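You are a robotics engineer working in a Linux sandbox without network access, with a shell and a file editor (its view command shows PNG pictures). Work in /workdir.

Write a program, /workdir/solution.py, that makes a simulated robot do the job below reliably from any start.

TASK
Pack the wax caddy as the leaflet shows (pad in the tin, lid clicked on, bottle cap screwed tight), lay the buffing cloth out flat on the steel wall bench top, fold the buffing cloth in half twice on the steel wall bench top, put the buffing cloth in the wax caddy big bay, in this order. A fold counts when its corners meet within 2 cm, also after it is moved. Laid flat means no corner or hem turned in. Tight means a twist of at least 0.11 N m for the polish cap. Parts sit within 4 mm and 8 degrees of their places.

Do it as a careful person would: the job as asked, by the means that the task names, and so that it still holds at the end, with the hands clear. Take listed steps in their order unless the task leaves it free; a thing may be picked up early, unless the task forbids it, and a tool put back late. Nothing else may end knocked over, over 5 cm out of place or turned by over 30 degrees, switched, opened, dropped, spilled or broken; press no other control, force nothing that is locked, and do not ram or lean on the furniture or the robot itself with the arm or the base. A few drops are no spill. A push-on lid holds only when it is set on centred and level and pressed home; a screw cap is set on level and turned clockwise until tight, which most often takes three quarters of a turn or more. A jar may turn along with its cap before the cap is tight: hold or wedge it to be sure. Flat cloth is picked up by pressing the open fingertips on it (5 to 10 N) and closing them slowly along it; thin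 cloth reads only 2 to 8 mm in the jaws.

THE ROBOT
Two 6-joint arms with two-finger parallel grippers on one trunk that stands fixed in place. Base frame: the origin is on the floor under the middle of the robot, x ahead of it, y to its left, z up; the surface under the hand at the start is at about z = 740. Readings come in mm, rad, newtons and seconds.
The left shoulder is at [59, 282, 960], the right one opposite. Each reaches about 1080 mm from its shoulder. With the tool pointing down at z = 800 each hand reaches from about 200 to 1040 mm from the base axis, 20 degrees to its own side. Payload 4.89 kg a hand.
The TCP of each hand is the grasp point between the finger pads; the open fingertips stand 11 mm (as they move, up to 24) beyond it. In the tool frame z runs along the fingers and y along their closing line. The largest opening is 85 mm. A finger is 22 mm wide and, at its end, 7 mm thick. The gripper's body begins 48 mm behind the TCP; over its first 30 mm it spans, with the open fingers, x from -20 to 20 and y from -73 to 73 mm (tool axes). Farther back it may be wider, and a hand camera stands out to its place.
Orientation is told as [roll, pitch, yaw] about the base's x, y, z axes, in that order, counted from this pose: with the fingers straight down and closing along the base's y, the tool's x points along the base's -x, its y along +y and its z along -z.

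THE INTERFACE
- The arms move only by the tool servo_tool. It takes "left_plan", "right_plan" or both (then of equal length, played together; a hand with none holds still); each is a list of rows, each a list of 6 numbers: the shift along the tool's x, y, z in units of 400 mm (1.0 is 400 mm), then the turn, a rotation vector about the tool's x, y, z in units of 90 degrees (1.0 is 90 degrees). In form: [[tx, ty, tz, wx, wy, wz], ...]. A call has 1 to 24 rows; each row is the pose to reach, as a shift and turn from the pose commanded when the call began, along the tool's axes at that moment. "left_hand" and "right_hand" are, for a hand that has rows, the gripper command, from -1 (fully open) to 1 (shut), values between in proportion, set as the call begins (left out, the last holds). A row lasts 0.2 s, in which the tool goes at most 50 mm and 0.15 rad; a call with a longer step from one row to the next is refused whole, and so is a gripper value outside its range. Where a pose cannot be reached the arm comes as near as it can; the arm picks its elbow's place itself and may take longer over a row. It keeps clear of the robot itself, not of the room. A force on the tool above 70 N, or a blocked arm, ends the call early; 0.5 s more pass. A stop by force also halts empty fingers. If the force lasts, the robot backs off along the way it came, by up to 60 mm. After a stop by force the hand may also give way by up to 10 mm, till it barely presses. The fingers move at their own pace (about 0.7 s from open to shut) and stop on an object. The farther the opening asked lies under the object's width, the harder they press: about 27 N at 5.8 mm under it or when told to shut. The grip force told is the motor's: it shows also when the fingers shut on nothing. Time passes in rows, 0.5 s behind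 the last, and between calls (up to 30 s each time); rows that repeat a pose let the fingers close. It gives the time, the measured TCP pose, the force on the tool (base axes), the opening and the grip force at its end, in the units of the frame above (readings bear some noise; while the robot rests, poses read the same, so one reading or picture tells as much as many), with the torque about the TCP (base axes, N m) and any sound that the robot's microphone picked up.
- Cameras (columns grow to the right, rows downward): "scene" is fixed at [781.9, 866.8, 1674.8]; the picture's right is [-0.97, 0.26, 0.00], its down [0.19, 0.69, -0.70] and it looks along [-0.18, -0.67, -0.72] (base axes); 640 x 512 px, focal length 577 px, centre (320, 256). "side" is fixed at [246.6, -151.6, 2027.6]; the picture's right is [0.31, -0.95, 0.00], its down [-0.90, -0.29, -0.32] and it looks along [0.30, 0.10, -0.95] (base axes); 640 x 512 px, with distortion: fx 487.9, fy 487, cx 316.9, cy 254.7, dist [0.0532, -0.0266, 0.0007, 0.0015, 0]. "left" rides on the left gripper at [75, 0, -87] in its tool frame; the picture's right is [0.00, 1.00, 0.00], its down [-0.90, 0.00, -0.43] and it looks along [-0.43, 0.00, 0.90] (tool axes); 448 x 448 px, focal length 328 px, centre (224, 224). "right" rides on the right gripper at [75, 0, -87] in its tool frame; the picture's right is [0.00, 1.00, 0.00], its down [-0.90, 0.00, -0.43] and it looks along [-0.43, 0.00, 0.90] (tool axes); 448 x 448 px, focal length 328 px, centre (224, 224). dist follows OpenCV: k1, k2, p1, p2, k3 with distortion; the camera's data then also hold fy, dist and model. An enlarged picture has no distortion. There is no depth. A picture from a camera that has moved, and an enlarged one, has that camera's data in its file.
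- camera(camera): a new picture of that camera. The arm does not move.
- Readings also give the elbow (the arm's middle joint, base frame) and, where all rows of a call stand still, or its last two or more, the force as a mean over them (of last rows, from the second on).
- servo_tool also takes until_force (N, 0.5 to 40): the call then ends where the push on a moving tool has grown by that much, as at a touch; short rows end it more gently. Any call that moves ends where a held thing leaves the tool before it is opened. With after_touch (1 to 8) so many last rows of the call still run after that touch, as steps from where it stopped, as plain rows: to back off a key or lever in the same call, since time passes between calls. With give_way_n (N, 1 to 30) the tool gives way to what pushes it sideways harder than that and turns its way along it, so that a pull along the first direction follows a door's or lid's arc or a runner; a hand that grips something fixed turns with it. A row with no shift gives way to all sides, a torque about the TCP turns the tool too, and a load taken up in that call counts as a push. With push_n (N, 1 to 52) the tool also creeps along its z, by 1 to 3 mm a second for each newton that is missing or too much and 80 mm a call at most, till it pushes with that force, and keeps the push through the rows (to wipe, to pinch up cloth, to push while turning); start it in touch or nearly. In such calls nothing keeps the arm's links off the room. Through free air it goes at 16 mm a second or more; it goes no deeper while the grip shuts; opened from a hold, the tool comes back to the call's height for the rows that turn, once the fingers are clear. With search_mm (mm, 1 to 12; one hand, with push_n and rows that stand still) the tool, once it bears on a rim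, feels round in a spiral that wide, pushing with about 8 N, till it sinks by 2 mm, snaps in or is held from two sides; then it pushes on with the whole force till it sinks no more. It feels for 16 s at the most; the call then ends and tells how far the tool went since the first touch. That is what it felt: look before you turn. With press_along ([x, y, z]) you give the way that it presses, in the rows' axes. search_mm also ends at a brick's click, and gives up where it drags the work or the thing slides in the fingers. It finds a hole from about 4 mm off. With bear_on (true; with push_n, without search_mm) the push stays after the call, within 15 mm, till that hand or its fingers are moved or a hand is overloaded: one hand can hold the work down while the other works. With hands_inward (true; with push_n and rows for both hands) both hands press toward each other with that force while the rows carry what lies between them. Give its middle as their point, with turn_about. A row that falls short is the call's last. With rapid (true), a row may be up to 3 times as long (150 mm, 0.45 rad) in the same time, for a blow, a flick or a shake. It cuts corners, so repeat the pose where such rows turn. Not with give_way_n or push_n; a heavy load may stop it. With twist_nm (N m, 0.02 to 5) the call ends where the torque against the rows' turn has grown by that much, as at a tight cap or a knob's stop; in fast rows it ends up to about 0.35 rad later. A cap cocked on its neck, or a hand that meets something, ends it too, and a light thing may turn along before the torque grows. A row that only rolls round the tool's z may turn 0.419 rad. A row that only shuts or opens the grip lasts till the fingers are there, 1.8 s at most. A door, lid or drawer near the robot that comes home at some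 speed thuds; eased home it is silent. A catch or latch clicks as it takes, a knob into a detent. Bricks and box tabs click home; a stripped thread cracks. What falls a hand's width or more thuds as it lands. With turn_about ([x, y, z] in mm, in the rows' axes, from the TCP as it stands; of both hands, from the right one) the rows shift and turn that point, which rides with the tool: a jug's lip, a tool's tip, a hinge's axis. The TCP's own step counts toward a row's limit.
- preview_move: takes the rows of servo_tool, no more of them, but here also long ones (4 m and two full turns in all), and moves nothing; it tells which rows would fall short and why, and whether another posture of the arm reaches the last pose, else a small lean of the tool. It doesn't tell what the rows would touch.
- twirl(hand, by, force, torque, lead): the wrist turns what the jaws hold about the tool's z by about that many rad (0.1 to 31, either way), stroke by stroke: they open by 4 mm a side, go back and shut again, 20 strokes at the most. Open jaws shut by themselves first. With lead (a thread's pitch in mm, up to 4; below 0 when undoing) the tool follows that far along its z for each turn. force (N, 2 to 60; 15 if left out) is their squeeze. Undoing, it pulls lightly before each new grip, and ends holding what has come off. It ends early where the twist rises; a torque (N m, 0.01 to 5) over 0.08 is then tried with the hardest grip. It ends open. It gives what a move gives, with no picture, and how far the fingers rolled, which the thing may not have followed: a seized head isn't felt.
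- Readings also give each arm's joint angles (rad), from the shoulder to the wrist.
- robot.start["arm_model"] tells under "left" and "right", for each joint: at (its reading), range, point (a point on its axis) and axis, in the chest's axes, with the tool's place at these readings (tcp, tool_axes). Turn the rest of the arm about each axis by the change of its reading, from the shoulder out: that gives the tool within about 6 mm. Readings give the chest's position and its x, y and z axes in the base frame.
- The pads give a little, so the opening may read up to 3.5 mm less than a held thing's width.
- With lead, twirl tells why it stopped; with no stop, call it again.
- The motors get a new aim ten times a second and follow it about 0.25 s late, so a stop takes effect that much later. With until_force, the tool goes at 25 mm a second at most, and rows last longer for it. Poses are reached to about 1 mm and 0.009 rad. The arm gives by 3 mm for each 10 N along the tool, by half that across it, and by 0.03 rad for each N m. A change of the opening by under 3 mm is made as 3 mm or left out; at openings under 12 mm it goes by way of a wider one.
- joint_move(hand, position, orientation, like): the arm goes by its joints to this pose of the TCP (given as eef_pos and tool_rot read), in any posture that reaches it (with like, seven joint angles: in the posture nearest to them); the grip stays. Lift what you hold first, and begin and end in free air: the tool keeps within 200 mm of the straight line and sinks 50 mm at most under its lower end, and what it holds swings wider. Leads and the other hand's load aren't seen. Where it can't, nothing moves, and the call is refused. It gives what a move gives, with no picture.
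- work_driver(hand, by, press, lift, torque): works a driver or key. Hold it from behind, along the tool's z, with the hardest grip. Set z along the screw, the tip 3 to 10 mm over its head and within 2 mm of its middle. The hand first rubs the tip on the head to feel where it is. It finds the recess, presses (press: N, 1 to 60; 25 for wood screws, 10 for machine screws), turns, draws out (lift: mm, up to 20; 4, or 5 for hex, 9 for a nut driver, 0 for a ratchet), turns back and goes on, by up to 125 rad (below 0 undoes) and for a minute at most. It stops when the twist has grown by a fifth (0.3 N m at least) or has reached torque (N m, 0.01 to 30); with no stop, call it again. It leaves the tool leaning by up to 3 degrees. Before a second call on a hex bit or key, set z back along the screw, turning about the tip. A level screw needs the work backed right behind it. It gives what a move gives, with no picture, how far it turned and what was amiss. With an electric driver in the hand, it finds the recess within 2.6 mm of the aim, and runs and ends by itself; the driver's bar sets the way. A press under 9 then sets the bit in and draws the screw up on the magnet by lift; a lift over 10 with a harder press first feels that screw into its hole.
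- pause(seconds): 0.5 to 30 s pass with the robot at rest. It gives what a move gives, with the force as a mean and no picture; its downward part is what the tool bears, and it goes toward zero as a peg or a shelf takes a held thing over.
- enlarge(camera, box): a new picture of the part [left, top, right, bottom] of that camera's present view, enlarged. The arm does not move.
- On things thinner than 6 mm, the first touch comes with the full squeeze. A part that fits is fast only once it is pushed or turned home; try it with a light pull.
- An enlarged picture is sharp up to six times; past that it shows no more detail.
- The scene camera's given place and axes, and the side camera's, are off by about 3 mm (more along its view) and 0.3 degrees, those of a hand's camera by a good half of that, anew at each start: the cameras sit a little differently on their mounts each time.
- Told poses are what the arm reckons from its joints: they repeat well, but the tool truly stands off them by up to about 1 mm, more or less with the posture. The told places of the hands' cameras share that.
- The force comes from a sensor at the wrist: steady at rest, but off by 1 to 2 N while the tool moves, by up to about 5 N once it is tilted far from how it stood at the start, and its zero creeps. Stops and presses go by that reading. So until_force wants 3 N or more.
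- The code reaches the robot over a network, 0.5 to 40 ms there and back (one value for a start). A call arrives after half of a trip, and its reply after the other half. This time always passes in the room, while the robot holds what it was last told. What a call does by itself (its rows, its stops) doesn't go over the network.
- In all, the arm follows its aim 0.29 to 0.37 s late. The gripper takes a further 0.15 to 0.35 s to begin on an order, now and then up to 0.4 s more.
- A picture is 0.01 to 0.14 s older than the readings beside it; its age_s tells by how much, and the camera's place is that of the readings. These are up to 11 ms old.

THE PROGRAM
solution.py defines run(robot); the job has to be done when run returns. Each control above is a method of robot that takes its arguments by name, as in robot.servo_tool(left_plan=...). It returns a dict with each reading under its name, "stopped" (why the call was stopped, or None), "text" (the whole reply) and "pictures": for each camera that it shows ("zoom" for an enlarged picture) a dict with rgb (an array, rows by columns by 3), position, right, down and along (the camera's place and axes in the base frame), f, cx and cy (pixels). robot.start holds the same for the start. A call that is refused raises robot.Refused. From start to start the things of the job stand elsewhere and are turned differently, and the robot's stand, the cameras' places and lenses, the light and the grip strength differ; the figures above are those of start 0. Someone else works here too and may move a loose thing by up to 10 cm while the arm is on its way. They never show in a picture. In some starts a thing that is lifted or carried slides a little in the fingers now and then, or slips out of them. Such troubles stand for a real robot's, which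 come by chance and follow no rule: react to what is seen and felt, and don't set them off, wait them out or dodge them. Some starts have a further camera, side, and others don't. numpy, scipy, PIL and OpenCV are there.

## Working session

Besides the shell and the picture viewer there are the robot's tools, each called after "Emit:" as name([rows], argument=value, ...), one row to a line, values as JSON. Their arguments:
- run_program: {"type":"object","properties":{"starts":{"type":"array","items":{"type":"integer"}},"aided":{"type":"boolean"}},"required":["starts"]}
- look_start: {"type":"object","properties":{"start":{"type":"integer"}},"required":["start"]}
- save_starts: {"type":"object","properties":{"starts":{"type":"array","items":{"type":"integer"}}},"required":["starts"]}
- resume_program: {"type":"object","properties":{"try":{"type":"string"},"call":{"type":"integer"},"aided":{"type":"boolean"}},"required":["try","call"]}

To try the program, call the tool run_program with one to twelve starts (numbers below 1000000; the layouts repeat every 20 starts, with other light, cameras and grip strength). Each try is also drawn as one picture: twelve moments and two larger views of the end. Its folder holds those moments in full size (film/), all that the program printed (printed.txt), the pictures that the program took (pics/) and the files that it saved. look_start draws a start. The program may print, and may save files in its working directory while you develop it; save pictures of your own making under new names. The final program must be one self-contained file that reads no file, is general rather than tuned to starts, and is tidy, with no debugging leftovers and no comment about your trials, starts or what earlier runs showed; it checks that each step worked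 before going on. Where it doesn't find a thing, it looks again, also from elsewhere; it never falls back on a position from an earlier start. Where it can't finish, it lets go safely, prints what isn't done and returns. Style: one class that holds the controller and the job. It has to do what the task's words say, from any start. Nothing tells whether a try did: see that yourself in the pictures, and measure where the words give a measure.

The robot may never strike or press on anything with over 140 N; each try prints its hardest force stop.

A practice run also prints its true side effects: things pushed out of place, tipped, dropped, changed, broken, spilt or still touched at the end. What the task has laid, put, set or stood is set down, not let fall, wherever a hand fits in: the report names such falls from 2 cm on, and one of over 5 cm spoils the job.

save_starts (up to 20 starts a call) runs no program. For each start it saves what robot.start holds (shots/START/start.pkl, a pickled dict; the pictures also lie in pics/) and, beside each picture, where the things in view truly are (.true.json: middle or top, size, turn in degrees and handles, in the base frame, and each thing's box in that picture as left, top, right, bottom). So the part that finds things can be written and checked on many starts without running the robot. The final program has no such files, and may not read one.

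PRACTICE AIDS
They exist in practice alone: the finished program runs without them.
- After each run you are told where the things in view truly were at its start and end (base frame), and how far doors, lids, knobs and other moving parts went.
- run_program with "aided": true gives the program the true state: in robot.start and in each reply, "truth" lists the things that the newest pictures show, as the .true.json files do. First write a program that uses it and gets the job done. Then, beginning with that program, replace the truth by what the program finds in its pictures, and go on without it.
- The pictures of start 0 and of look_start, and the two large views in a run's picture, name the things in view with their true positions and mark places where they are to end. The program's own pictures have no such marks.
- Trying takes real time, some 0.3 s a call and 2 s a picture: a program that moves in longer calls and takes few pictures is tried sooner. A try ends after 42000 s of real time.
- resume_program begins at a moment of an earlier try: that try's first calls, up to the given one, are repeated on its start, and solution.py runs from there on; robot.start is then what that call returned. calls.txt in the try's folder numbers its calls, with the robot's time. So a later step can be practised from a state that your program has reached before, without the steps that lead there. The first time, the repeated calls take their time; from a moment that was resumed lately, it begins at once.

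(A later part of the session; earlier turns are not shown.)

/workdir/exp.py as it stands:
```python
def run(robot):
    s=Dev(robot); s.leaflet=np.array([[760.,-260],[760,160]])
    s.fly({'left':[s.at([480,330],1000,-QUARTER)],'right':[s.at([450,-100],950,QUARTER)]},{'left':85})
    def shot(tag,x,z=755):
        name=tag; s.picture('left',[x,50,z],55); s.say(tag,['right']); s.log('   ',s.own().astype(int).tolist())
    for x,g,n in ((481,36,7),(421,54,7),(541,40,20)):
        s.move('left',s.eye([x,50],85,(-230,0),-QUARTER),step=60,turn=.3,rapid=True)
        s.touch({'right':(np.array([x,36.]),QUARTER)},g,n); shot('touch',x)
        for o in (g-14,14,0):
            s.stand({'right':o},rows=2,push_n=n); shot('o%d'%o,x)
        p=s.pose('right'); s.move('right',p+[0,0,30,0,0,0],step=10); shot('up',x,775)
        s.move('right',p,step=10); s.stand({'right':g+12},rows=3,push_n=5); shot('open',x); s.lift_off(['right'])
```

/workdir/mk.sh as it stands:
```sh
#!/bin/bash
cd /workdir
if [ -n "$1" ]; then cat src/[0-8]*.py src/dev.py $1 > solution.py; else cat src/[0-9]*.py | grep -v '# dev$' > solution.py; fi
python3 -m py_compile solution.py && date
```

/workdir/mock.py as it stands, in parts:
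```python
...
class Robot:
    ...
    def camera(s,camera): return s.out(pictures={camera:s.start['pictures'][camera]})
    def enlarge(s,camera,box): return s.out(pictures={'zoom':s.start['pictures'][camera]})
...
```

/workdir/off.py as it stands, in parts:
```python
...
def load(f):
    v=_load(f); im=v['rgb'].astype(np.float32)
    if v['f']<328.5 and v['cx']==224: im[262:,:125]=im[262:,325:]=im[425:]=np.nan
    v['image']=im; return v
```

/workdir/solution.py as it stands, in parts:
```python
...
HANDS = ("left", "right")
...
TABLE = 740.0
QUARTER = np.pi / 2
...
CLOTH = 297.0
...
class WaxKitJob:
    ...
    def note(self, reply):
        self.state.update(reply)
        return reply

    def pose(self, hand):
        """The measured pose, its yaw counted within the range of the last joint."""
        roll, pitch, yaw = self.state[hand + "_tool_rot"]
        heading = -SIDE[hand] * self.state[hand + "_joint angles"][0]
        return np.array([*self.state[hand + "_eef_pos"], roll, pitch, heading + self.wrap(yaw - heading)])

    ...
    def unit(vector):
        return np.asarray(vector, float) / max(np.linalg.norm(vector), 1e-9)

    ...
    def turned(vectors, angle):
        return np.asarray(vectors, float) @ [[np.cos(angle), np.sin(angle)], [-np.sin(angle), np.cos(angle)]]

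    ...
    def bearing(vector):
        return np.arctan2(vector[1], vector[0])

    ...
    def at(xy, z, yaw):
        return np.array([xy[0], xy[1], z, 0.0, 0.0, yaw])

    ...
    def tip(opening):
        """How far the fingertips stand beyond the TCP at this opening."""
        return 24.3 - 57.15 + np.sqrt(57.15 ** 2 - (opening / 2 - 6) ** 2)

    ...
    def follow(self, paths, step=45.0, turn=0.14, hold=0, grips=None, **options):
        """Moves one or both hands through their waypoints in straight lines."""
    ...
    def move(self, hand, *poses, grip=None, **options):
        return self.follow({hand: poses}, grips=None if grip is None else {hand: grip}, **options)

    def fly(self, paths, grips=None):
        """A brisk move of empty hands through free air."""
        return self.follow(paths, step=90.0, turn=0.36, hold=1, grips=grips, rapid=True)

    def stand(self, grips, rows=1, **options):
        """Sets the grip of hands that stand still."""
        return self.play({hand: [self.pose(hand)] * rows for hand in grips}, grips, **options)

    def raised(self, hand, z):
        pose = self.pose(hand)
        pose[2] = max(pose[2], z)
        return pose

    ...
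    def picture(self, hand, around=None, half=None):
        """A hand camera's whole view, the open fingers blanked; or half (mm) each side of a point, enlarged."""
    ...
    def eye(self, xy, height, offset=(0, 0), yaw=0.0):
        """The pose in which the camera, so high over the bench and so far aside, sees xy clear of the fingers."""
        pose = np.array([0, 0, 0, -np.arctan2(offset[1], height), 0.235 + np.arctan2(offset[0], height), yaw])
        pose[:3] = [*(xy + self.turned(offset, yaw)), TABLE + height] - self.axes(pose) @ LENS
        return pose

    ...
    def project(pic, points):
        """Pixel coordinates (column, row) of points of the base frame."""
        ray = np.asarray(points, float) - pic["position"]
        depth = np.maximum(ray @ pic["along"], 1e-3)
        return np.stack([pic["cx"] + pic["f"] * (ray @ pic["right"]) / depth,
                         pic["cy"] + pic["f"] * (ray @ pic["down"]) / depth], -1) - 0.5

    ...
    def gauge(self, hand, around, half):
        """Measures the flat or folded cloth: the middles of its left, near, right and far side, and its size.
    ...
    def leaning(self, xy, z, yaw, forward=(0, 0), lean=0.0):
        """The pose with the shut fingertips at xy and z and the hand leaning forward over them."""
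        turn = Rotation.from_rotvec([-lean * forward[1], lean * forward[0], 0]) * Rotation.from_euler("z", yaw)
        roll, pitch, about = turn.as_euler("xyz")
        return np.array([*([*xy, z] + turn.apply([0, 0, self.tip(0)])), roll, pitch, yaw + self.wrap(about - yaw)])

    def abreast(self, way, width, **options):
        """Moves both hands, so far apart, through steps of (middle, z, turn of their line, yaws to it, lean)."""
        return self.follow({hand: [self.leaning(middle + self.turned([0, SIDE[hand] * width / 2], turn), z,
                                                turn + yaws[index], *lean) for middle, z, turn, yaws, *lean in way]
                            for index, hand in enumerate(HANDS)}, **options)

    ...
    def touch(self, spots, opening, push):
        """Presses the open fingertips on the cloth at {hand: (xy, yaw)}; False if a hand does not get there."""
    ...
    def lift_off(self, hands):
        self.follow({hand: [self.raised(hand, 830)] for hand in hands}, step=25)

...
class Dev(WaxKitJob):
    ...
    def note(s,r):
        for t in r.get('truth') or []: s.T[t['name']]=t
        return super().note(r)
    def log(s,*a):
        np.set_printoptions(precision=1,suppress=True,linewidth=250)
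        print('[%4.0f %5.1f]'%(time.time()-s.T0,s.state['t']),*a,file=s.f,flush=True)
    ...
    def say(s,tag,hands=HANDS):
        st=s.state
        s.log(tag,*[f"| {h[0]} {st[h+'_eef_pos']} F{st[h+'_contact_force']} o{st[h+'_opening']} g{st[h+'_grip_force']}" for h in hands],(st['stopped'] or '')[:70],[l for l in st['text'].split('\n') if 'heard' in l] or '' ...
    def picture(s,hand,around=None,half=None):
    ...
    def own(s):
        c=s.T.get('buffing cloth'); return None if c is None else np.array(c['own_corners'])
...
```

View /workdir/m1.png

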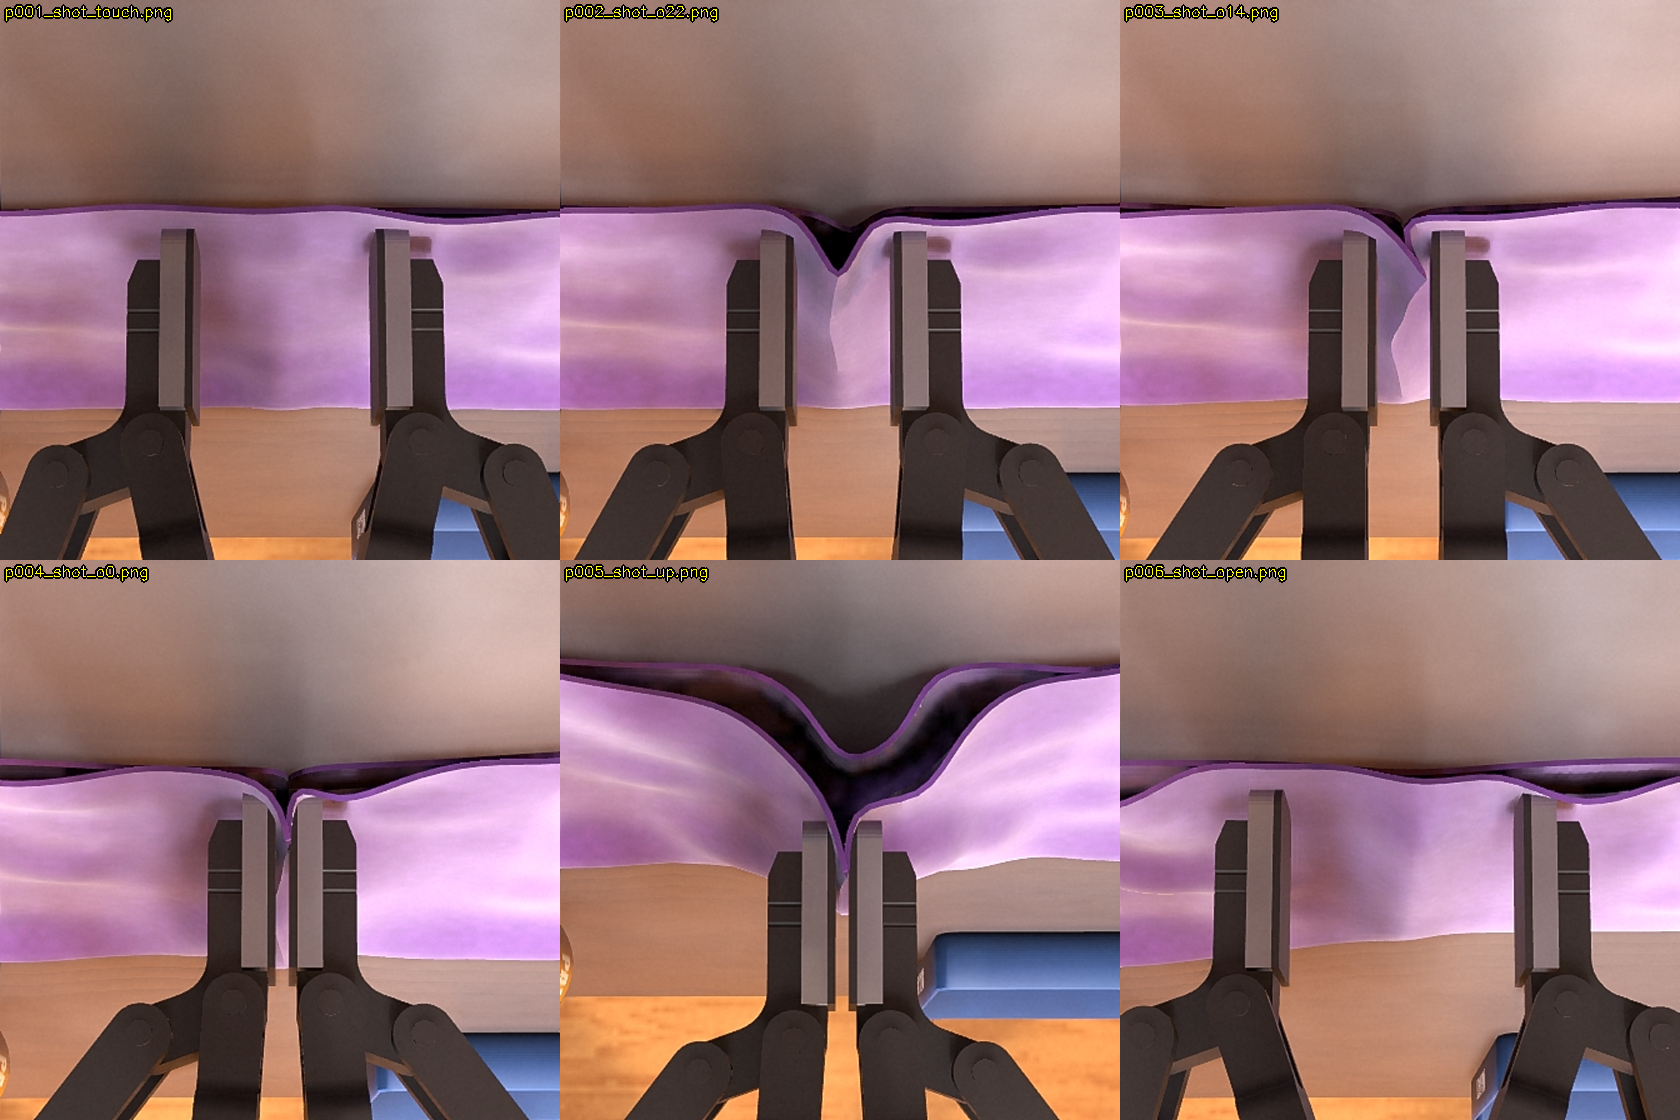

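View /workdir/m2.png

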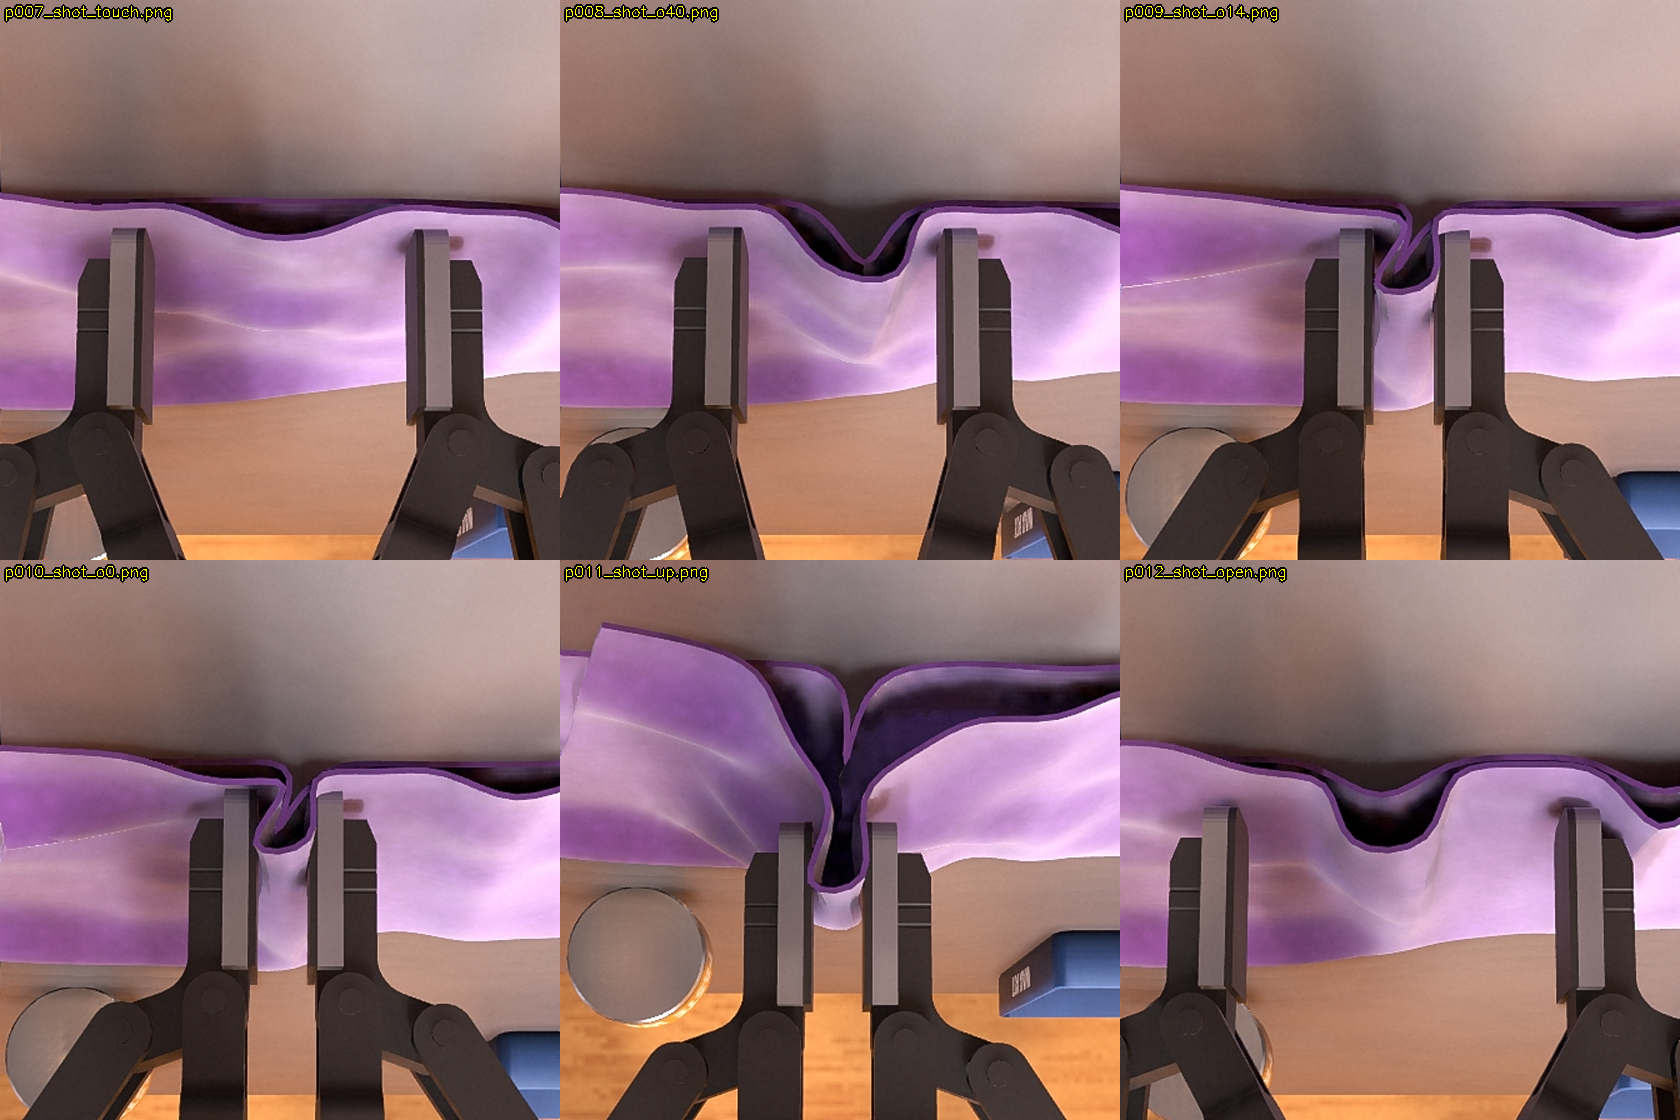

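View /workdir/m3.png

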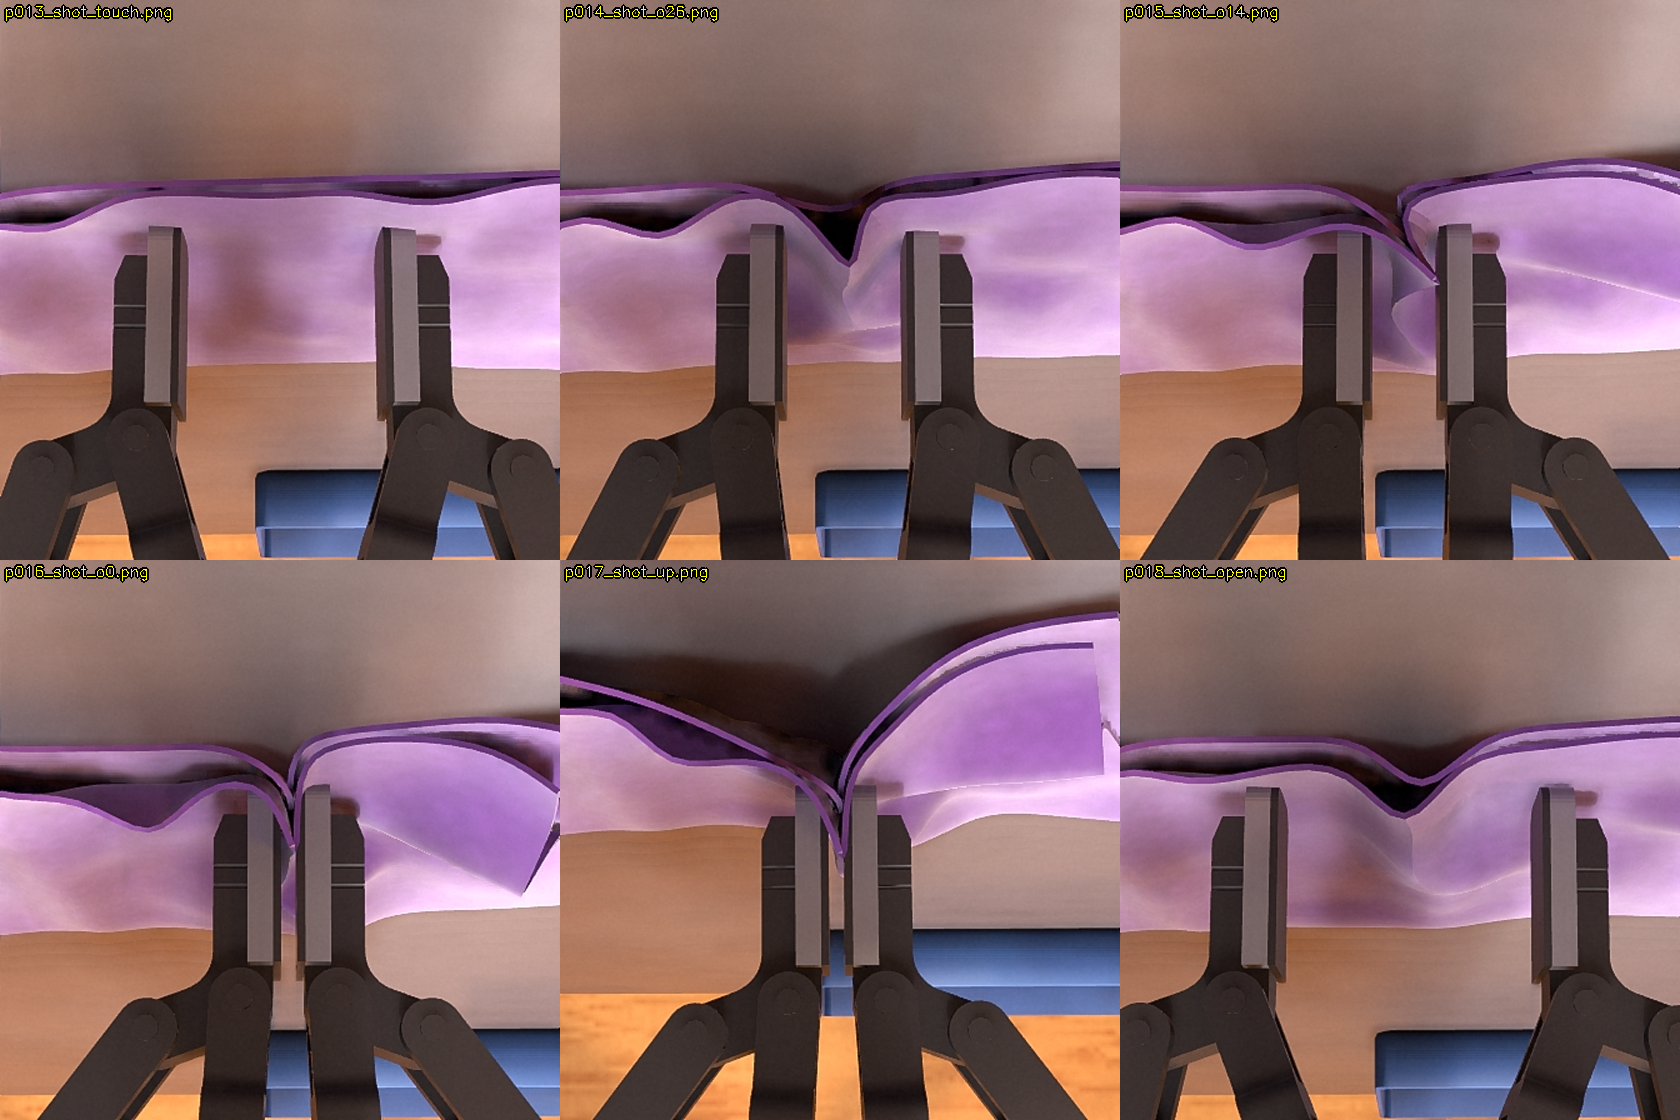

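```bash
cd /workdir; cat lg.py; for s in 42 43 46 47 48 51 41; do echo == $s; awk '/GAUGE/{f=1} f' runs/019_start$s/log.txt | grep -E "GAUGE|shut|folded|in bay" | sed -E 's/F\[[^]]*\]//g; s/mid .*//; s/^\[ *[0-9]+ +/[/' | cut -c1-200; done
```

```text
import sys,re
d=sys.argv[1]
for k in sys.argv[3:]:
    print('==',k)
    for l in open(f'runs/{d}_start{k}/log.txt'):
        if re.search(sys.argv[2],l):
            l=re.sub(r'^\[ *\d+ +([\d.]+)\]',lambda m:str(int(float(m.group(1)))),l.rstrip()); l=re.sub(r' F\[[^]]*\]','',l); l=re.sub(r'(\d)\.\d([,\]])',r'\1\2',l); l=l.replace('array(','').replace('.]','').replace(', ',',')
            print(l[:200])
== 42
[481.0] GAUGE p64 size [298.8 300.4] spread 414 [[645, -110, 741], [352, -93, 742], [363, 193, 742], [656, 182, 743]] 
[488.5] shut | l [642.6, 37.4, 765.5]  o2.4 g32.0 | r [371.9, 48.9, 765.7]  o2.4 g32.0  
[495.7] folded | l [700.3, -13.5, 773.0]  o2.4 g32.3 | r [429.2, -13.3, 771.9]  o2.4 g31.8  
[506.0] GAUGE p66 size [302.7 151.9] spread 297 [[712, 127, 744], [416, 124, 741], [415, 126, 745], [710, 127, 746]] 
[516.3] shut | l [564.6, 114.2, 766.7]  o6.4 g6.0 | r [565.1, -10.4, 766.0]  o5.9 g7.9  
[523.1] folded | l [508.0, 115.2, 772.1]  o6.4 g5.0 | r [508.9, -11.7, 772.7]  o3.3 g31.8  
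[533.6] GAUGE p68 size [151.9 156.3] spread 19 [[655, 109, 747], [650, 116, 744], [640, 120, 743], [650, 107, 749]] 
[539.1] shut | r [510.6, 54.2, 767.2]  o3.3 g31.7  
[547.1] in bay | r [688.5, -384.3, 778.9]  o3.3 g32.0  
[557.2] GAUGE p70 size [155.3 157.6] spread 20 [[645, -235, 754], [630, -241, 749], [630, -242, 747], [644, -253, 757]] 
== 43
[474.3] GAUGE p65 size [300.2 300.3] spread 417 [[747, 154, 741], [739, -142, 741], [443, -132, 741], [449, 155, 742]] 
[484.9] shut | l [733.9, 5.2, 765.7]  o2.4 g41.6 | r [465.1, 11.9, 765.7]  o2.4 g17.1  
[492.2] folded | l [694.2, -55.8, 772.2]  o2.4 g42.1 | r [424.7, -55.2, 772.3]  o2.4 g16.7  
[502.8] GAUGE p67 size [302.3 152. ] spread 300 [[708, 86, 745], [703, 82, 744], [408, 82, 741], [409, 87, 744]] 
[513.4] shut | l [559.6, 73.0, 766.7]  o9.2 g41.2 | r [559.0, -50.8, 766.2]  o3.6 g11.1  
[520.3] folded | l [502.9, 73.5, 771.8]  o9.2 g40.2 | r [503.0, -54.0, 772.9]  o3.6 g9.9  
[531.0] GAUGE p69 size [166.2 164.7] spread 42 [[635, 89, 748], [635, 83, 746], [662, 58, 741], [644, 74, 741]] 
[540.8] shut | r [505.7, 18.6, 767.2]  o2.4 g8.1  
[548.5] in bay | r [641.0, -430.9, 779.3]  o2.4 g6.6  
[558.8] GAUGE p71 size [180.  210.6] spread 138 [[561, -309, 763], [638, -221, 776], [658, -214, 741], [568, -277, 745]] 
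== 46
[506.4] GAUGE p79 size [300.5 300.6] spread 420 [[722, -144, 741], [425, -136, 743], [428, 156, 741], [722, 152, 749]] 
[517.0] shut | l [714.3, 3.6, 765.5]  o2.3 g30.4 | r [440.1, 8.7, 765.9]  o3.1 g2.9  
[524.0] folded | l [668.5, -55.4, 772.6]  o2.3 g30.8 | r [395.1, -55.4, 772.1]  o2.3 g30.7  
[534.4] GAUGE p81 size [303.9 151.6] spread 299 [[681, 85, 741], [384, 84, 741], [382, 88, 743], [676, 86, 751]] 
[544.7] shut | l [530.5, 71.3, 766.8]  o4.7 g6.3 | r [533.7, -52.9, 766.0]  o3.6 g7.0  
[551.6] folded | l [476.0, 73.4, 771.8]  o4.4 g6.1 | r [474.3, -53.1, 772.1]  o3.6 g5.9  
[562.2] GAUGE p83 size [155.3 175. ] spread 38 [[622, 72, 741], [605, 94, 745], [597, 100, 741], [617, 70, 754]] 
[571.9] shut | r [481.2, 16.9, 767.9]  o3.6 g7.3  
[579.5] in bay | r [588.9, -440.3, 779.7]  o3.6 g6.6  
[589.7] GAUGE p85 size [156.9 160.7] spread 23 [[536, -293, 750], [517, -301, 751], [516, -302, 747], [530, -314, 757]] 
== 47
[658.8] GAUGE p115 size [297.8 298.3] spread 420 [[755, 164, 741], [752, -135, 742], [457, -132, 742], [459, 159, 741]] 
[669.4] shut | l [744.6, 12.9, 765.4]  o2.9 g8.0 | r [474.7, 13.1, 765.6]  o2.5 g27.1  
[677.0] folded | l [701.7, -56.0, 772.2]  o2.9 g7.1 | r [429.5, -55.5, 771.8]  o2.5 g27.0  
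[687.8] GAUGE p117 size [302.5 150. ] spread 297 [[713, 89, 742], [710, 84, 741], [416, 84, 741], [418, 88, 746]] 
[699.4] shut | l [566.2, 70.7, 766.5]  o4.7 g17.4 | r [565.0, -52.1, 765.7]  o4.3 g7.8  
[706.4] folded | l [508.1, 71.4, 771.8]  o4.7 g17.1 | r [508.5, -51.9, 772.0]  o4.3 g7.7  
[717.3] GAUGE p119 size [154.7 164.4] spread 20 [[639, 89, 742], [649, 73, 742], [647, 71, 741], [629, 76, 741]] 
[724.2] shut | r [510.8, 10.5, 767.1]  o7.6 g19.6  
[732.4] in bay | r [739.8, -489.7, 780.1]  o3.6 g9.1  
[743.1] GAUGE p121 size [176.1 171.8] spread 45 [[637, -395, 745], [660, -373, 748], [665, -360, 748], [659, -383, 745]] 
== 48
[509.9] GAUGE p83 size [299.4 301.8] spread 417 [[593, -35, 741], [296, -35, 741], [300, 262, 741], [592, 251, 744]] 
[520.2] shut | l [577.6, 107.1, 766.0]  o4.8 g1.7 | r [310.3, 113.2, 765.6]  o2.3 g25.1  
[527.2] folded | l [608.5, 37.3, 773.0]  o2.3 g24.9 | r [339.8, 37.2, 771.8]  o2.3 g24.1  
[537.2] GAUGE p85 size [300.9 152.7] spread 299 [[624, 177, 742], [327, 175, 742], [325, 181, 744], [620, 180, 746]] 
[547.6] shut | l [473.6, 164.9, 767.7]  o8.5 g25.0 | r [475.6, 41.6, 766.0]  o3.2 g3.7  
[554.4] folded | l [417.4, 166.3, 773.0]  o5.2 g17.4 | r [417.3, 39.9, 772.0]  o3.2 g3.4  
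[564.4] GAUGE p87 size [152.5 152.1] spread 32 [[555, 189, 742], [535, 164, 742], [536, 184, 741], [551, 188, 748]] 
[570.6] shut | r [422.1, 112.5, 767.5]  o10.0 g23.7  
[577.9] in bay | r [593.3, -334.8, 779.4]  o7.2 g16.4  
[588.0] GAUGE p89 size [146.6 205.4] spread 93 [[579, -134, 771], [592, -155, 760], [559, -182, 745], [525, -207, 751]] 
== 51
[636.8] GAUGE p108 size [297.5 296.5] spread 418 [[728, -136, 741], [433, -134, 741], [433, 158, 741], [731, 159, 742]] 
[644.2] shut | l [719.9, 10.3, 765.8]  o2.4 g33.4 | r [450.6, 11.6, 766.4]  o2.4 g33.8  
[651.2] folded | l [670.2, -55.4, 772.4]  o2.4 g33.5 | r [399.6, -55.9, 771.9]  o2.4 g33.9  
[661.9] GAUGE p110 size [301.2 149.9] spread 297 [[680, 82, 744], [386, 84, 741], [384, 86, 742], [681, 89, 747]] 
[670.3] shut | l [534.8, 71.0, 766.9]  o4.5 g34.4 | r [535.4, -52.1, 766.7]  o2.4 g33.6  
[677.2] folded | l [479.0, 73.0, 772.5]  o4.5 g34.3 | r [478.2, -52.9, 772.4]  o2.4 g33.3  
[687.9] GAUGE p112 size [161. 165.] spread 24 [[622, 84, 751], [623, 78, 743], [610, 82, 741], [609, 98, 745]] 
[693.7] shut | r [483.9, 19.0, 767.8]  o3.3 g33.8  
[702.0] in bay | r [644.3, -535.5, 779.3]  o3.3 g33.8  
[712.2] GAUGE p114 size [156. 159.] spread 17 [[577, -398, 756], [575, -396, 747], [572, -403, 745], [568, -411, 751]] 
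== 41
[875.1] GAUGE p271 size [300.5 299. ] spread 415 [[675, -127, 741], [663, 159, 741], [368, 148, 741], [378, -143, 741]] 
[882.6] shut | l [650.4, 16.7, 765.6]  o2.4 g37.2 | r [381.9, 3.7, 765.9]  o2.4 g37.8  
[889.6] folded | l [692.4, -55.6, 772.6]  o2.4 g37.9 | r [421.7, -56.1, 771.3]  o2.4 g38.5  
[900.9] GAUGE p273 size [301.8 152.5] spread 297 [[710, 80, 741], [708, 88, 741], [413, 83, 744], [413, 85, 742]] 
[911.1] shut | l [558.2, 73.9, 766.8]  o5.1 g4.8 | r [557.9, -48.7, 766.3]  o3.2 g13.2  
[918.0] folded | l [500.5, 71.7, 773.2]  o3.2 g37.7 | r [501.0, -52.3, 772.8]  o3.2 g12.7  
[928.6] GAUGE p275 size [155.4 148.8] spread 37 [[652, 75, 745], [639, 88, 750], [616, 84, 741], [633, 76, 741]] 
[934.9] shut | r [508.0, 13.3, 767.3]  o3.2 g37.3  
[942.5] in bay | r [636.5, -431.2, 779.2]  o3.2 g38.5  
[953.0] GAUGE p277 size [149.3 165.5] spread 28 [[568, -290, 748], [563, -305, 751], [564, -317, 745], [559, -316, 746]] 
```

```bash
cd /workdir; cat runs/019_start*/log.txt | grep " shut " | grep -oE "o[0-9.]+ g[0-9.]+" | sed 's/o//; s/g//' | sort -n | awk '{printf "%s/%s ", $1, $2}'; echo; cat runs/020_start9/calls.txt | tail -45 | cut -c1-160 | head -24
```

```text
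0.0/1.0 0.0/22.0 0.0/22.3 1.2/2.1 1.5/44.7 1.6/28.3 1.6/29.2 1.7/27.9 1.9/27.4 1.9/27.7 1.9/30.0 1.9/37.7 1.9/9.1 2.0/10.5 2.0/23.3 2.0/41.6 2.0/42.1 2.1/30.9 2.2/27.9 2.3/24.5 2.3/25.0 2.3/25.1 2.3/30.4 2.3/31.0 2.3/31.0 2.3/31.5 2.4/13.9 2.4/15.5 2.4/15.7 2.4/17.1 2.4/17.5 2.4/19.0 2.4/19.2 2.4/20.6 2.4/27.4 2.4/27.4 2.4/27.5 2.4/27.5 2.4/27.6 2.4/27.6 2.4/27.7 2.4/27.7 2.4/27.8 2.4/27.8 2.4/27.9 2.4/28.0 2.4/28.0 2.4/28.1 2.4/28.2 2.4/28.8 2.4/31.8 2.4/32.0 2.4/32.0 2.4/32.1 2.4/32.7 2.4/33.4 2.4/33.6 2.4/33.6 2.4/33.8 2.4/33.8 2.4/34.4 2.4/34.6 2.4/35.0 2.4/37.2 2.4/37.5 2.4/37.6 2.4/37.8 2.4/37.8 2.4/38.3 2.4/39.1 2.4/39.3 2.4/39.5 2.4/39.5 2.4/39.6 2.4/39.6 2.4/39.7 2.4/39.7 2.4/39.9 2.4/4.6 2.4/40.0 2.4/40.0 2.4/40.1 2.4/40.3 2.4/40.3 2.4/41.6 2.4/41.9 2.4/43.7 2.4/44.4 2.4/44.5 2.4/44.6 2.4/44.7 2.4/44.8 2.4/44.8 2.4/44.8 2.4/44.8 2.4/44.9 2.4/44.9 2.4/44.9 2.4/44.9 2.4/45.0 2.4/45.1 2.4/8.1 2.5/11.0 2.5/11.4 2.5/11.8 2.5/23.8 2.5/24.1 2.5/24.3 2.5/24.4 2.5/24.4 2.5/24.8 2.5/26.0 2.5/26.5 2.5/27.1 2.5/27.2 2.5/27.2 2.5/27.3 2.5/27.3 2.5/27.4 2.5/27.6 2.5/27.6 2.5/27.6 2.5/27.6 2.5/27.7 2.5/27.8 2.5/27.9 2.5/27.9 2.5/27.9 2.5/27.9 2.5/27.9 2.5/28.1 2.5/28.1 2.5/28.2 2.5/28.4 2.5/28.5 2.5/28.6 2.5/28.7 2.5/28.7 2.5/28.7 2.5/28.8 2.5/29.0 2.5/29.0 2.5/29.2 2.5/7.7 2.7/11.6 2.7/11.7 2.7/12.5 2.7/12.5 2.7/13.0 2.7/15.0 2.7/16.6 2.7/4.5 2.7/44.6 2.7/5.0 2.7/6.4 2.7/6.9 2.7/9.0 2.8/10.3 2.8/10.7 2.8/10.8 2.8/11.0 2.8/11.1 2.8/13.6 2.8/13.8 2.8/3.9 2.8/4.3 2.8/5.0 2.8/5.2 2.8/5.2 2.8/6.0 2.8/6.2 2.8/6.8 2.8/6.9 2.8/7.3 2.8/8.1 2.8/8.5 2.8/9.3 2.8/9.5 2.9/10.8 2.9/11.0 2.9/11.9 2.9/12.1 2.9/12.5 2.9/12.7 2.9/28.0 2.9/4.8 2.9/5.6 2.9/5.8 2.9/6.2 2.9/6.2 2.9/6.8 2.9/7.5 2.9/8.0 2.9/9.3 3.1/2.8 3.1/2.9 3.1/3.3 3.2/13.2 3.2/27.0 3.2/3.3 3.2/3.7 3.2/37.3 3.2/37.4 3.2/4.5 3.2/8.5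 3.3/3.8 3.3/31.7 3.3/33.8 3.3/4.4 3.6/11.1 3.6/3.6 3.6/7.0 3.6/7.3 3.7/9.7 4.0/8.1 4.1/8.6 4.3/3.7 4.3/7.8 4.5/34.4 4.7/17.4 4.7/6.3 4.8/1.7 4.8/4.4 4.8/6.5 5.1/4.8 5.9/7.9 6.4/6.0 6.5/6.6 6.5/7.5 6.8/4.4 7.6/19.6 8.3/23.9 8.5/25.0 9.2/41.2 10.0/23.7 
120 185.5 s enlarge
121 186.9 s servo_tool
122 187.0 s enlarge
123 192.8 s servo_tool
124 192.9 s enlarge
125 194.2 s servo_tool
126 194.2 s enlarge
127 195.4 s servo_tool
128 197.3 s servo_tool
129 197.3 s enlarge
130 198.6 s servo_tool
131 199.7 s servo_tool
132 201.1 s servo_tool
133 202.4 s servo_tool
134 203.6 s servo_tool
135 203.7 s enlarge
136 205.3 s servo_tool
137 205.3 s enlarge
138 207.4 s servo_tool
139 207.5 s enlarge
140 209.6 s servo_tool
141 209.6 s enlarge
142 210.9 s servo_tool
143 210.9 s enlarge
```

```bash
cd /workdir
python3 - <<'E'
import json
d=json.load(open('runs/020_start9/p001_shot_touch.json'))
for k,t in d['known'].items(): print(k,{a:b for a,b in t.items() if a in('centre','size','top','middle')})
d=json.load(open('shots/9/pics/000_scene.true.json')) if 0 else None
E
ls shots/9 shots/9/pics | head -20; grep -n "bay" exps/fold2_carry.py | head; cat src/50_outline.py | sed -n '/def view_cloth/,$p'; cat vg.py
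```

```text
paste wax tin {'centre': [339.0, -217.0, 767.0], 'size': [56.0, 56.0, 38.0]}
polish bottle {'centre': [419.0, 671.0, 759.0], 'size': [38.0, 38.0, 89.0]}
detail brush {'centre': [507.0, 520.0, 753.0], 'size': [27.0, 27.0, 76.0]}
applicator pad {'centre': [327.0, -774.0, 8.0], 'size': [44.0, 44.0, 16.0]}
wax tin lid {'centre': [311.0, -839.0, 12.0], 'size': [58.0, 58.0, 24.0]}
polish cap {'centre': [591.0, 729.0, 749.0], 'size': [25.0, 25.0, 17.0]}
buffing cloth {'centre': [481.0, -18.0, 742.0]}
steel wall bench top {'top': [630.0, -95.0, 740.0], 'size': [1190.0, 780.0]}
wax caddy big bay {'top': [641.0, -430.0, 744.0], 'size': [212.0, 212.0]}
wax caddy {'centre': [680.0, -430.0, 755.0], 'size': [222.0, 300.0, 30.0]}
leaflet {'centre': [883.0, -51.0, 873.0], 'size': [420.0, 193.0, 265.0]}
shots/9:
pics
start.pkl

shots/9/pics:
000_left.json
000_left.png
000_left.true.json
000_right.json
000_right.png
000_right.true.json
000_scene.json
000_scene.png
000_scene.true.json
000_side.json
000_side.png
000_side.true.json
102:    bay=np.array([641,-430]); end=bay+[0,-50]; fw=np.array([0,-1.]); L=115
105:    s.move('right',T(end-fw*180,870),T(end-fw*60,805,.3),T(end-fw*15,775,.3),T(end,757,.3),step=25); s.say('in bay'); s.picture('scene'); s.corners('in')
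107:    P,C=look(s,'f3',bay,'right',half=150,multi=False); s.log('spread',spreadof(C))
    def view_cloth(self, around):
        """Traces the cloth from above and from four sides; gives the points of its outline."""
        pic, middle = self.spot_cloth("left", around, 310)
        views = [pic]
        for offset in ((-190, 0), (0, -190), (190, 0), (0, 190)):
            self.fly({"left": [self.eye(middle, 410, offset)]})
            views.append(self.picture("left", [*middle, TABLE], 250))
        self.cloth, heights = self.trace(views, middle, 270)
        return self.corners(self.cloth, heights)

    def gauge(self, hand, around, half):
        """Measures the flat or folded cloth: the middles of its left, near, right and far side, and its size.

        The two views are half a turn apart, so that the camera's own error cancels."""
        middles, sizes = [], []
        for yaw in (QUARTER, -QUARTER):
            self.fly({hand: self.detour(hand, self.eye(around, 200 + 1.5 * half, yaw=yaw), 900),
                      OTHER[hand]: self.detour(OTHER[hand], self.at(PARKED[OTHER[hand]], 1040, 0.0), 900)}, {hand: 85})
            self.note(self.robot.pause(seconds=0.5))
            self.cloth = self.trace([self.picture(hand, [*around, TABLE], half)], around, half)[0]
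            angle = self.wrap(np.radians(cv2.minAreaRect(self.cloth.astype(np.float32))[2]), QUARTER)
            square = self.turned(self.cloth, -angle)
            tips = square[(square @ DIAGONALS.T).argmax(0)]
            halves = (tips + np.roll(tips, -1, 0)) / 2
            middles.append(self.cloth[np.linalg.norm(square - halves[:, None], axis=2).argmin(1)])
            sizes.append(np.ptp(square, axis=0))
        self.gauged(middles, sizes)  # dev
        return np.mean(middles, 0), np.mean(sizes, 0)
"""python3 vg.py run first starts... : plan views at each GAUGE from index first on"""
from vs import *
ims=[]
for k in sys.argv[3:]:
    d=f'runs/{sys.argv[1]}_start{k}'; G=re.findall(r'GAUGE p(\d+).*?spread (\d+)',open(d+'/log.txt').read())
    for n,sp in G[int(sys.argv[2]):]: ims.append(tile(glob.glob(d+'/p%03d_*.png'%int(n))[0],f'{k} p{n} spread {sp}',half=165 if int(sp)>250 else 125))
sheet(ims)
```

```bash
cd /workdir; cat > exp.py <<'E'
def variant():
    L=open('/workdir/variants.txt').read().strip().split('\n'); open('/workdir/variants.txt','w').write('\n'.join(L[1:])+'\n'); return eval('dict(%s)'%L[0]),L[0]
def run(robot):
    s=Dev(robot); s.leaflet=np.array([[786.,-260],[786,160]]); bay=np.array([641.,-430]); V,txt=variant(); s.log('VAR',txt); g=V.get
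    def peek(name,p,half=130):
        c=dict(position=np.array(CAM['position']),right=np.array(CAM['right']),down=np.array(CAM['down']),along=np.array(CAM['along']),f=CAM['f'],cx=CAM['cx'],cy=CAM['cy'])
        m=s.project(c,p); r=half*c['f']/np.linalg.norm(c['position']-p)
        pic=s.note(robot.enlarge(camera='scene',box=[int(v) for v in (*(m-r),*(m+r))]))['pictures']['zoom']; s.n+=1; cv2.imwrite('p%03d_%s.png'%(s.n,name),pic['rgb'][:,:,::-1]); report(name)
    def report(name):
        O=s.own(); s.log('  ',name,'spread %.0f'%np.linalg.norm(O-O[:,None],axis=2).max(),O.astype(int).tolist(),s.T['buffing cloth']['top_z'])
    def top(name,hand,xy):
        s.fly({hand:[s.raised(hand,900),s.eye(xy,330,(-120,0))]},{hand:85}); s.picture(hand,[*xy,742],125); report(name)
    CAM=s.note(robot.camera(camera='scene'))['pictures']['scene']
    x=481+g('dx',0); spots={'left':(np.array([x,50-g('il',16)]),-QUARTER),'right':(np.array([x+g('skew',0),-99+g('ir',8)]),QUARTER)}
    both=lambda v:dict.fromkeys(HANDS,v)
    s.fly({'left':[s.at([480,330],1000,-QUARTER)],'right':[s.at([450,-150],950,QUARTER)]})
    G=g('g',36); N=g('n',7)
    if g('pre'):
        s.touch(spots,36,N); s.stand(both(g('pre')),rows=2,push_n=N); s.say('pre')
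        s.stand(both(24)); s.follow({h:[s.raised(h,775)] for h in HANDS}); s.stand(both(G))
        s.follow({h:[s.at(xy,TABLE+4+s.tip(G),yaw)] for h,(xy,yaw) in spots.items()},step=25); s.stand(both(G),rows=3,push_n=N)
    else: s.touch(spots,G,N)
    s.stand(both(0),rows=2,push_n=N); s.say('shut')
    hang=(CLOTH-G)/2; fw=np.array([1.,0]); last=np.array([g('lx',540.),-24.]); yaws=(-QUARTER,QUARTER); L=g('lean',.5)
    mid=(spots['left'][0]+spots['right'][0])/2; W=spots['left'][0][1]-spots['right'][0][1]+g('taut',1)
    s.abreast([(mid,TABLE+hang+25,0,yaws),(last-(hang+110)*fw,TABLE+hang+25,0,yaws)],W,step=25); s.say('hung'); peek('hung',np.array([*(last-(hang+110)*fw),820]))
    s.abreast([(last-back*fw,TABLE+z,0,yaws,fw,lean) for back,z,lean in ((hang+85,hang-5,0),(hang-20,.4*hang,L),(25,25,L),(0,10,L))],W,step=25); s.say('folded'); peek('laid',np.array([*(last-50*fw),760]))
    s.stand(both(24)); s.follow({h:[s.pose(h)+[*(a*fw),up,0,0,0] for a,up in ((g('off',12),25),(g('off',12),85))] for h in HANDS},step=20)
    s.fly({'left':[s.raised('left',900),s.at([400,330],1000,-QUARTER)]})
    mids,size=s.gauge('right',last-50*fw,140); report('FOLD2')
    how=g('carry')
    if not how: return
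    if how[0]=='O':
        O=s.cloth[(s.cloth@[1,-1]).argmax()]; O=mids[2]+mids[3]-mids.mean(0); h0=s.bearing(O-mids.mean(0)); p0=O-g('b',34)*s.unit(O-mids.mean(0)); f=s.unit([1,-1]); pf=bay+(106-g('b',34))*f; straight=330
    else:
        h0=s.bearing(mids[3]-mids[1]); p0=mids[3]-g('b',14)*s.unit(mids[3]-mids[1]); f=np.array([0,-1.]); pf=bay+(75-g('b',14))*f; straight=240
    G=g('cg',36); N=g('cn',7); s.touch({'right':(p0,h0)},G,N); s.stand({'right':0},rows=2,push_n=N); s.say('cshut',['right'])
    if how[1]=='l':
        pts=[p0,p0+s.turned([30,0],h0),pf-straight*f,pf]; P=np.concatenate([np.linspace(a,b,int(np.linalg.norm(b-a)/20)+2)[1:] for a,b in zip(pts,pts[1:])]); tail=p0-s.turned([70,0],h0); rows=[s.leaning(p0,760,h0)]
        for p in P:
            d=s.unit(p-tail); tail=p-70*d; r=np.linalg.norm(p-pf)
            rows.append(s.leaning(p,np.interp(r,[0,60,straight-70,straight],[760,800,800,760]),s.bearing(d)))
        k=len(rows)-8; s.move('right',*rows[:k],step=25); s.say('rim',['right']); peek('rim',np.array([*rows[k][:2],780]),170); s.move('right',*rows[k:],step=25)
    else:
        H=190 if how[0]=='O' else 140; y=s.bearing(f)
        s.move('right',s.leaning(p0-s.turned([H/2,0],h0),TABLE+H+35,h0),s.leaning(pf-(H+90)*f,TABLE+H+35,y),step=25); s.say('chung',['right']); peek('chung',np.array([*(pf-(H+90)*f),830]),170)
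        s.move('right',*(s.leaning(pf-back*f,z,y) for back,z in ((H+40,TABLE+H+5),(60,805),(15,775),(0,760))),step=25)
    s.say('in bay',['right']); peek('bay',np.array([*bay,760]),170)
    if g('press'):
        s.move('right',s.leaning(pf,749,s.pose('right')[5])); s.stand({'right':G+g('press')},rows=3,push_n=5)
    else: s.stand({'right':30})
    s.lift_off(['right']); top('END','right',bay)
E
cat > variants.txt <<'E'
g=72,n=8,carry='Ol',press=6
g=72,n=8,pre=12,carry='Oh',press=6
g=36,n=20,carry='Sl',cn=20,press=6
E
./mk.sh exp.py; python3 -c "import ast;ast.parse(open('solution.py').read())"
cat > lr.py <<'E'
"""python3 lr.py runs... : short log of resume experiments"""
import sys,re,glob
for r in sys.argv[1:]:
  for d in sorted(glob.glob(f'runs/{r}_start*')):
    print('==',d[5:])
    for l in open(d+'/log.txt'):
        if 'GAUGE' in l: l=l[:l.index('spread')]+'\n'
        l=re.sub(r'^\[[^]]*\] *','',l.rstrip()); l=re.sub(r' \[[^]]*\] F\[[^]]*\]','',l); print(' ',l.replace(', ',',')[:150])
E
```

```text
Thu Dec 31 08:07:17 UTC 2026
```

Emit:
resume_program(try="014_start9", call=112, aided=true)

```text
start 9: the program ran to its end; ended at 228 s after 34 calls; force stops 0; side effects: wx pad on the floor; wx lid on the floor; picture: runs/021_start9/film.png
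truly, at the start (base frame, mm): paste wax tin middle [349.0, 9.0, 759.0], turned -133.0 degrees; polish bottle middle [599.0, 415.0, 784.0], turned -73.0 degrees; detail brush middle [533.0, 104.0, 778.0], turned 96.0 degrees; applicator pad middle [615.0, 2.0, 748.0], turned 41.0 degrees; wax tin lid middle [465.0, -93.0, 752.0], turned 160.0 degrees; polish cap middle [410.0, 306.0, 748.0], turned 168.0 degrees; buffing cloth middle [750.0, 256.0, 756.0], its own corners [[792.0, 294.0, 741.0], [835.0, 230.0, 764.0], [659.0, 217.0, 742.0], [714.0, 344.0, 741.0]], 30% lying open; steel wall bench top top [630.0, -95.0, 740.0], turned -90.0 degrees; wax caddy big bay top [641.0, -430.0, 744.0], turned -90.0 degrees; wax caddy middle [680.0, -430.0, 755.0], turned -90.0 degrees; leaflet middle [883.0, -51.0, 873.0], turned -100.0 degrees
truly, at the end (base frame, mm): paste wax tin middle [339.0, -217.0, 767.0], turned -179.0 degrees; polish bottle middle [419.0, 671.0, 759.0], turned 2.0 degrees; detail brush middle [507.0, 520.0, 753.0], turned 76.0 degrees; applicator pad middle [327.0, -774.0, 8.0], turned 29.0 degrees; wax tin lid middle [311.0, -839.0, 12.0], turned 164.0 degrees; polish cap middle [591.0, 729.0, 749.0], turned -84.0 degrees; buffing cloth middle [652.0, -436.0, 749.0], its own corners [[584.0, -362.0, 746.0], [592.0, -363.0, 745.0], [569.0, -379.0, 745.0], [587.0, -365.0, 745.0]], 26% lying open; steel wall bench top top [630.0, -95.0, 740.0], turned -90.0 degrees; wax caddy big bay top [641.0, -430.0, 744.0], turned -90.0 degrees; wax caddy middle [680.0, -430.0, 755.0], turned -90.0 degrees; wing nut middle [560.0, 720.0, 750.0], turned -90.0 degrees; air cleaner lid middle [640.0, 750.0, 746.0], turned -90.0 degrees
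```

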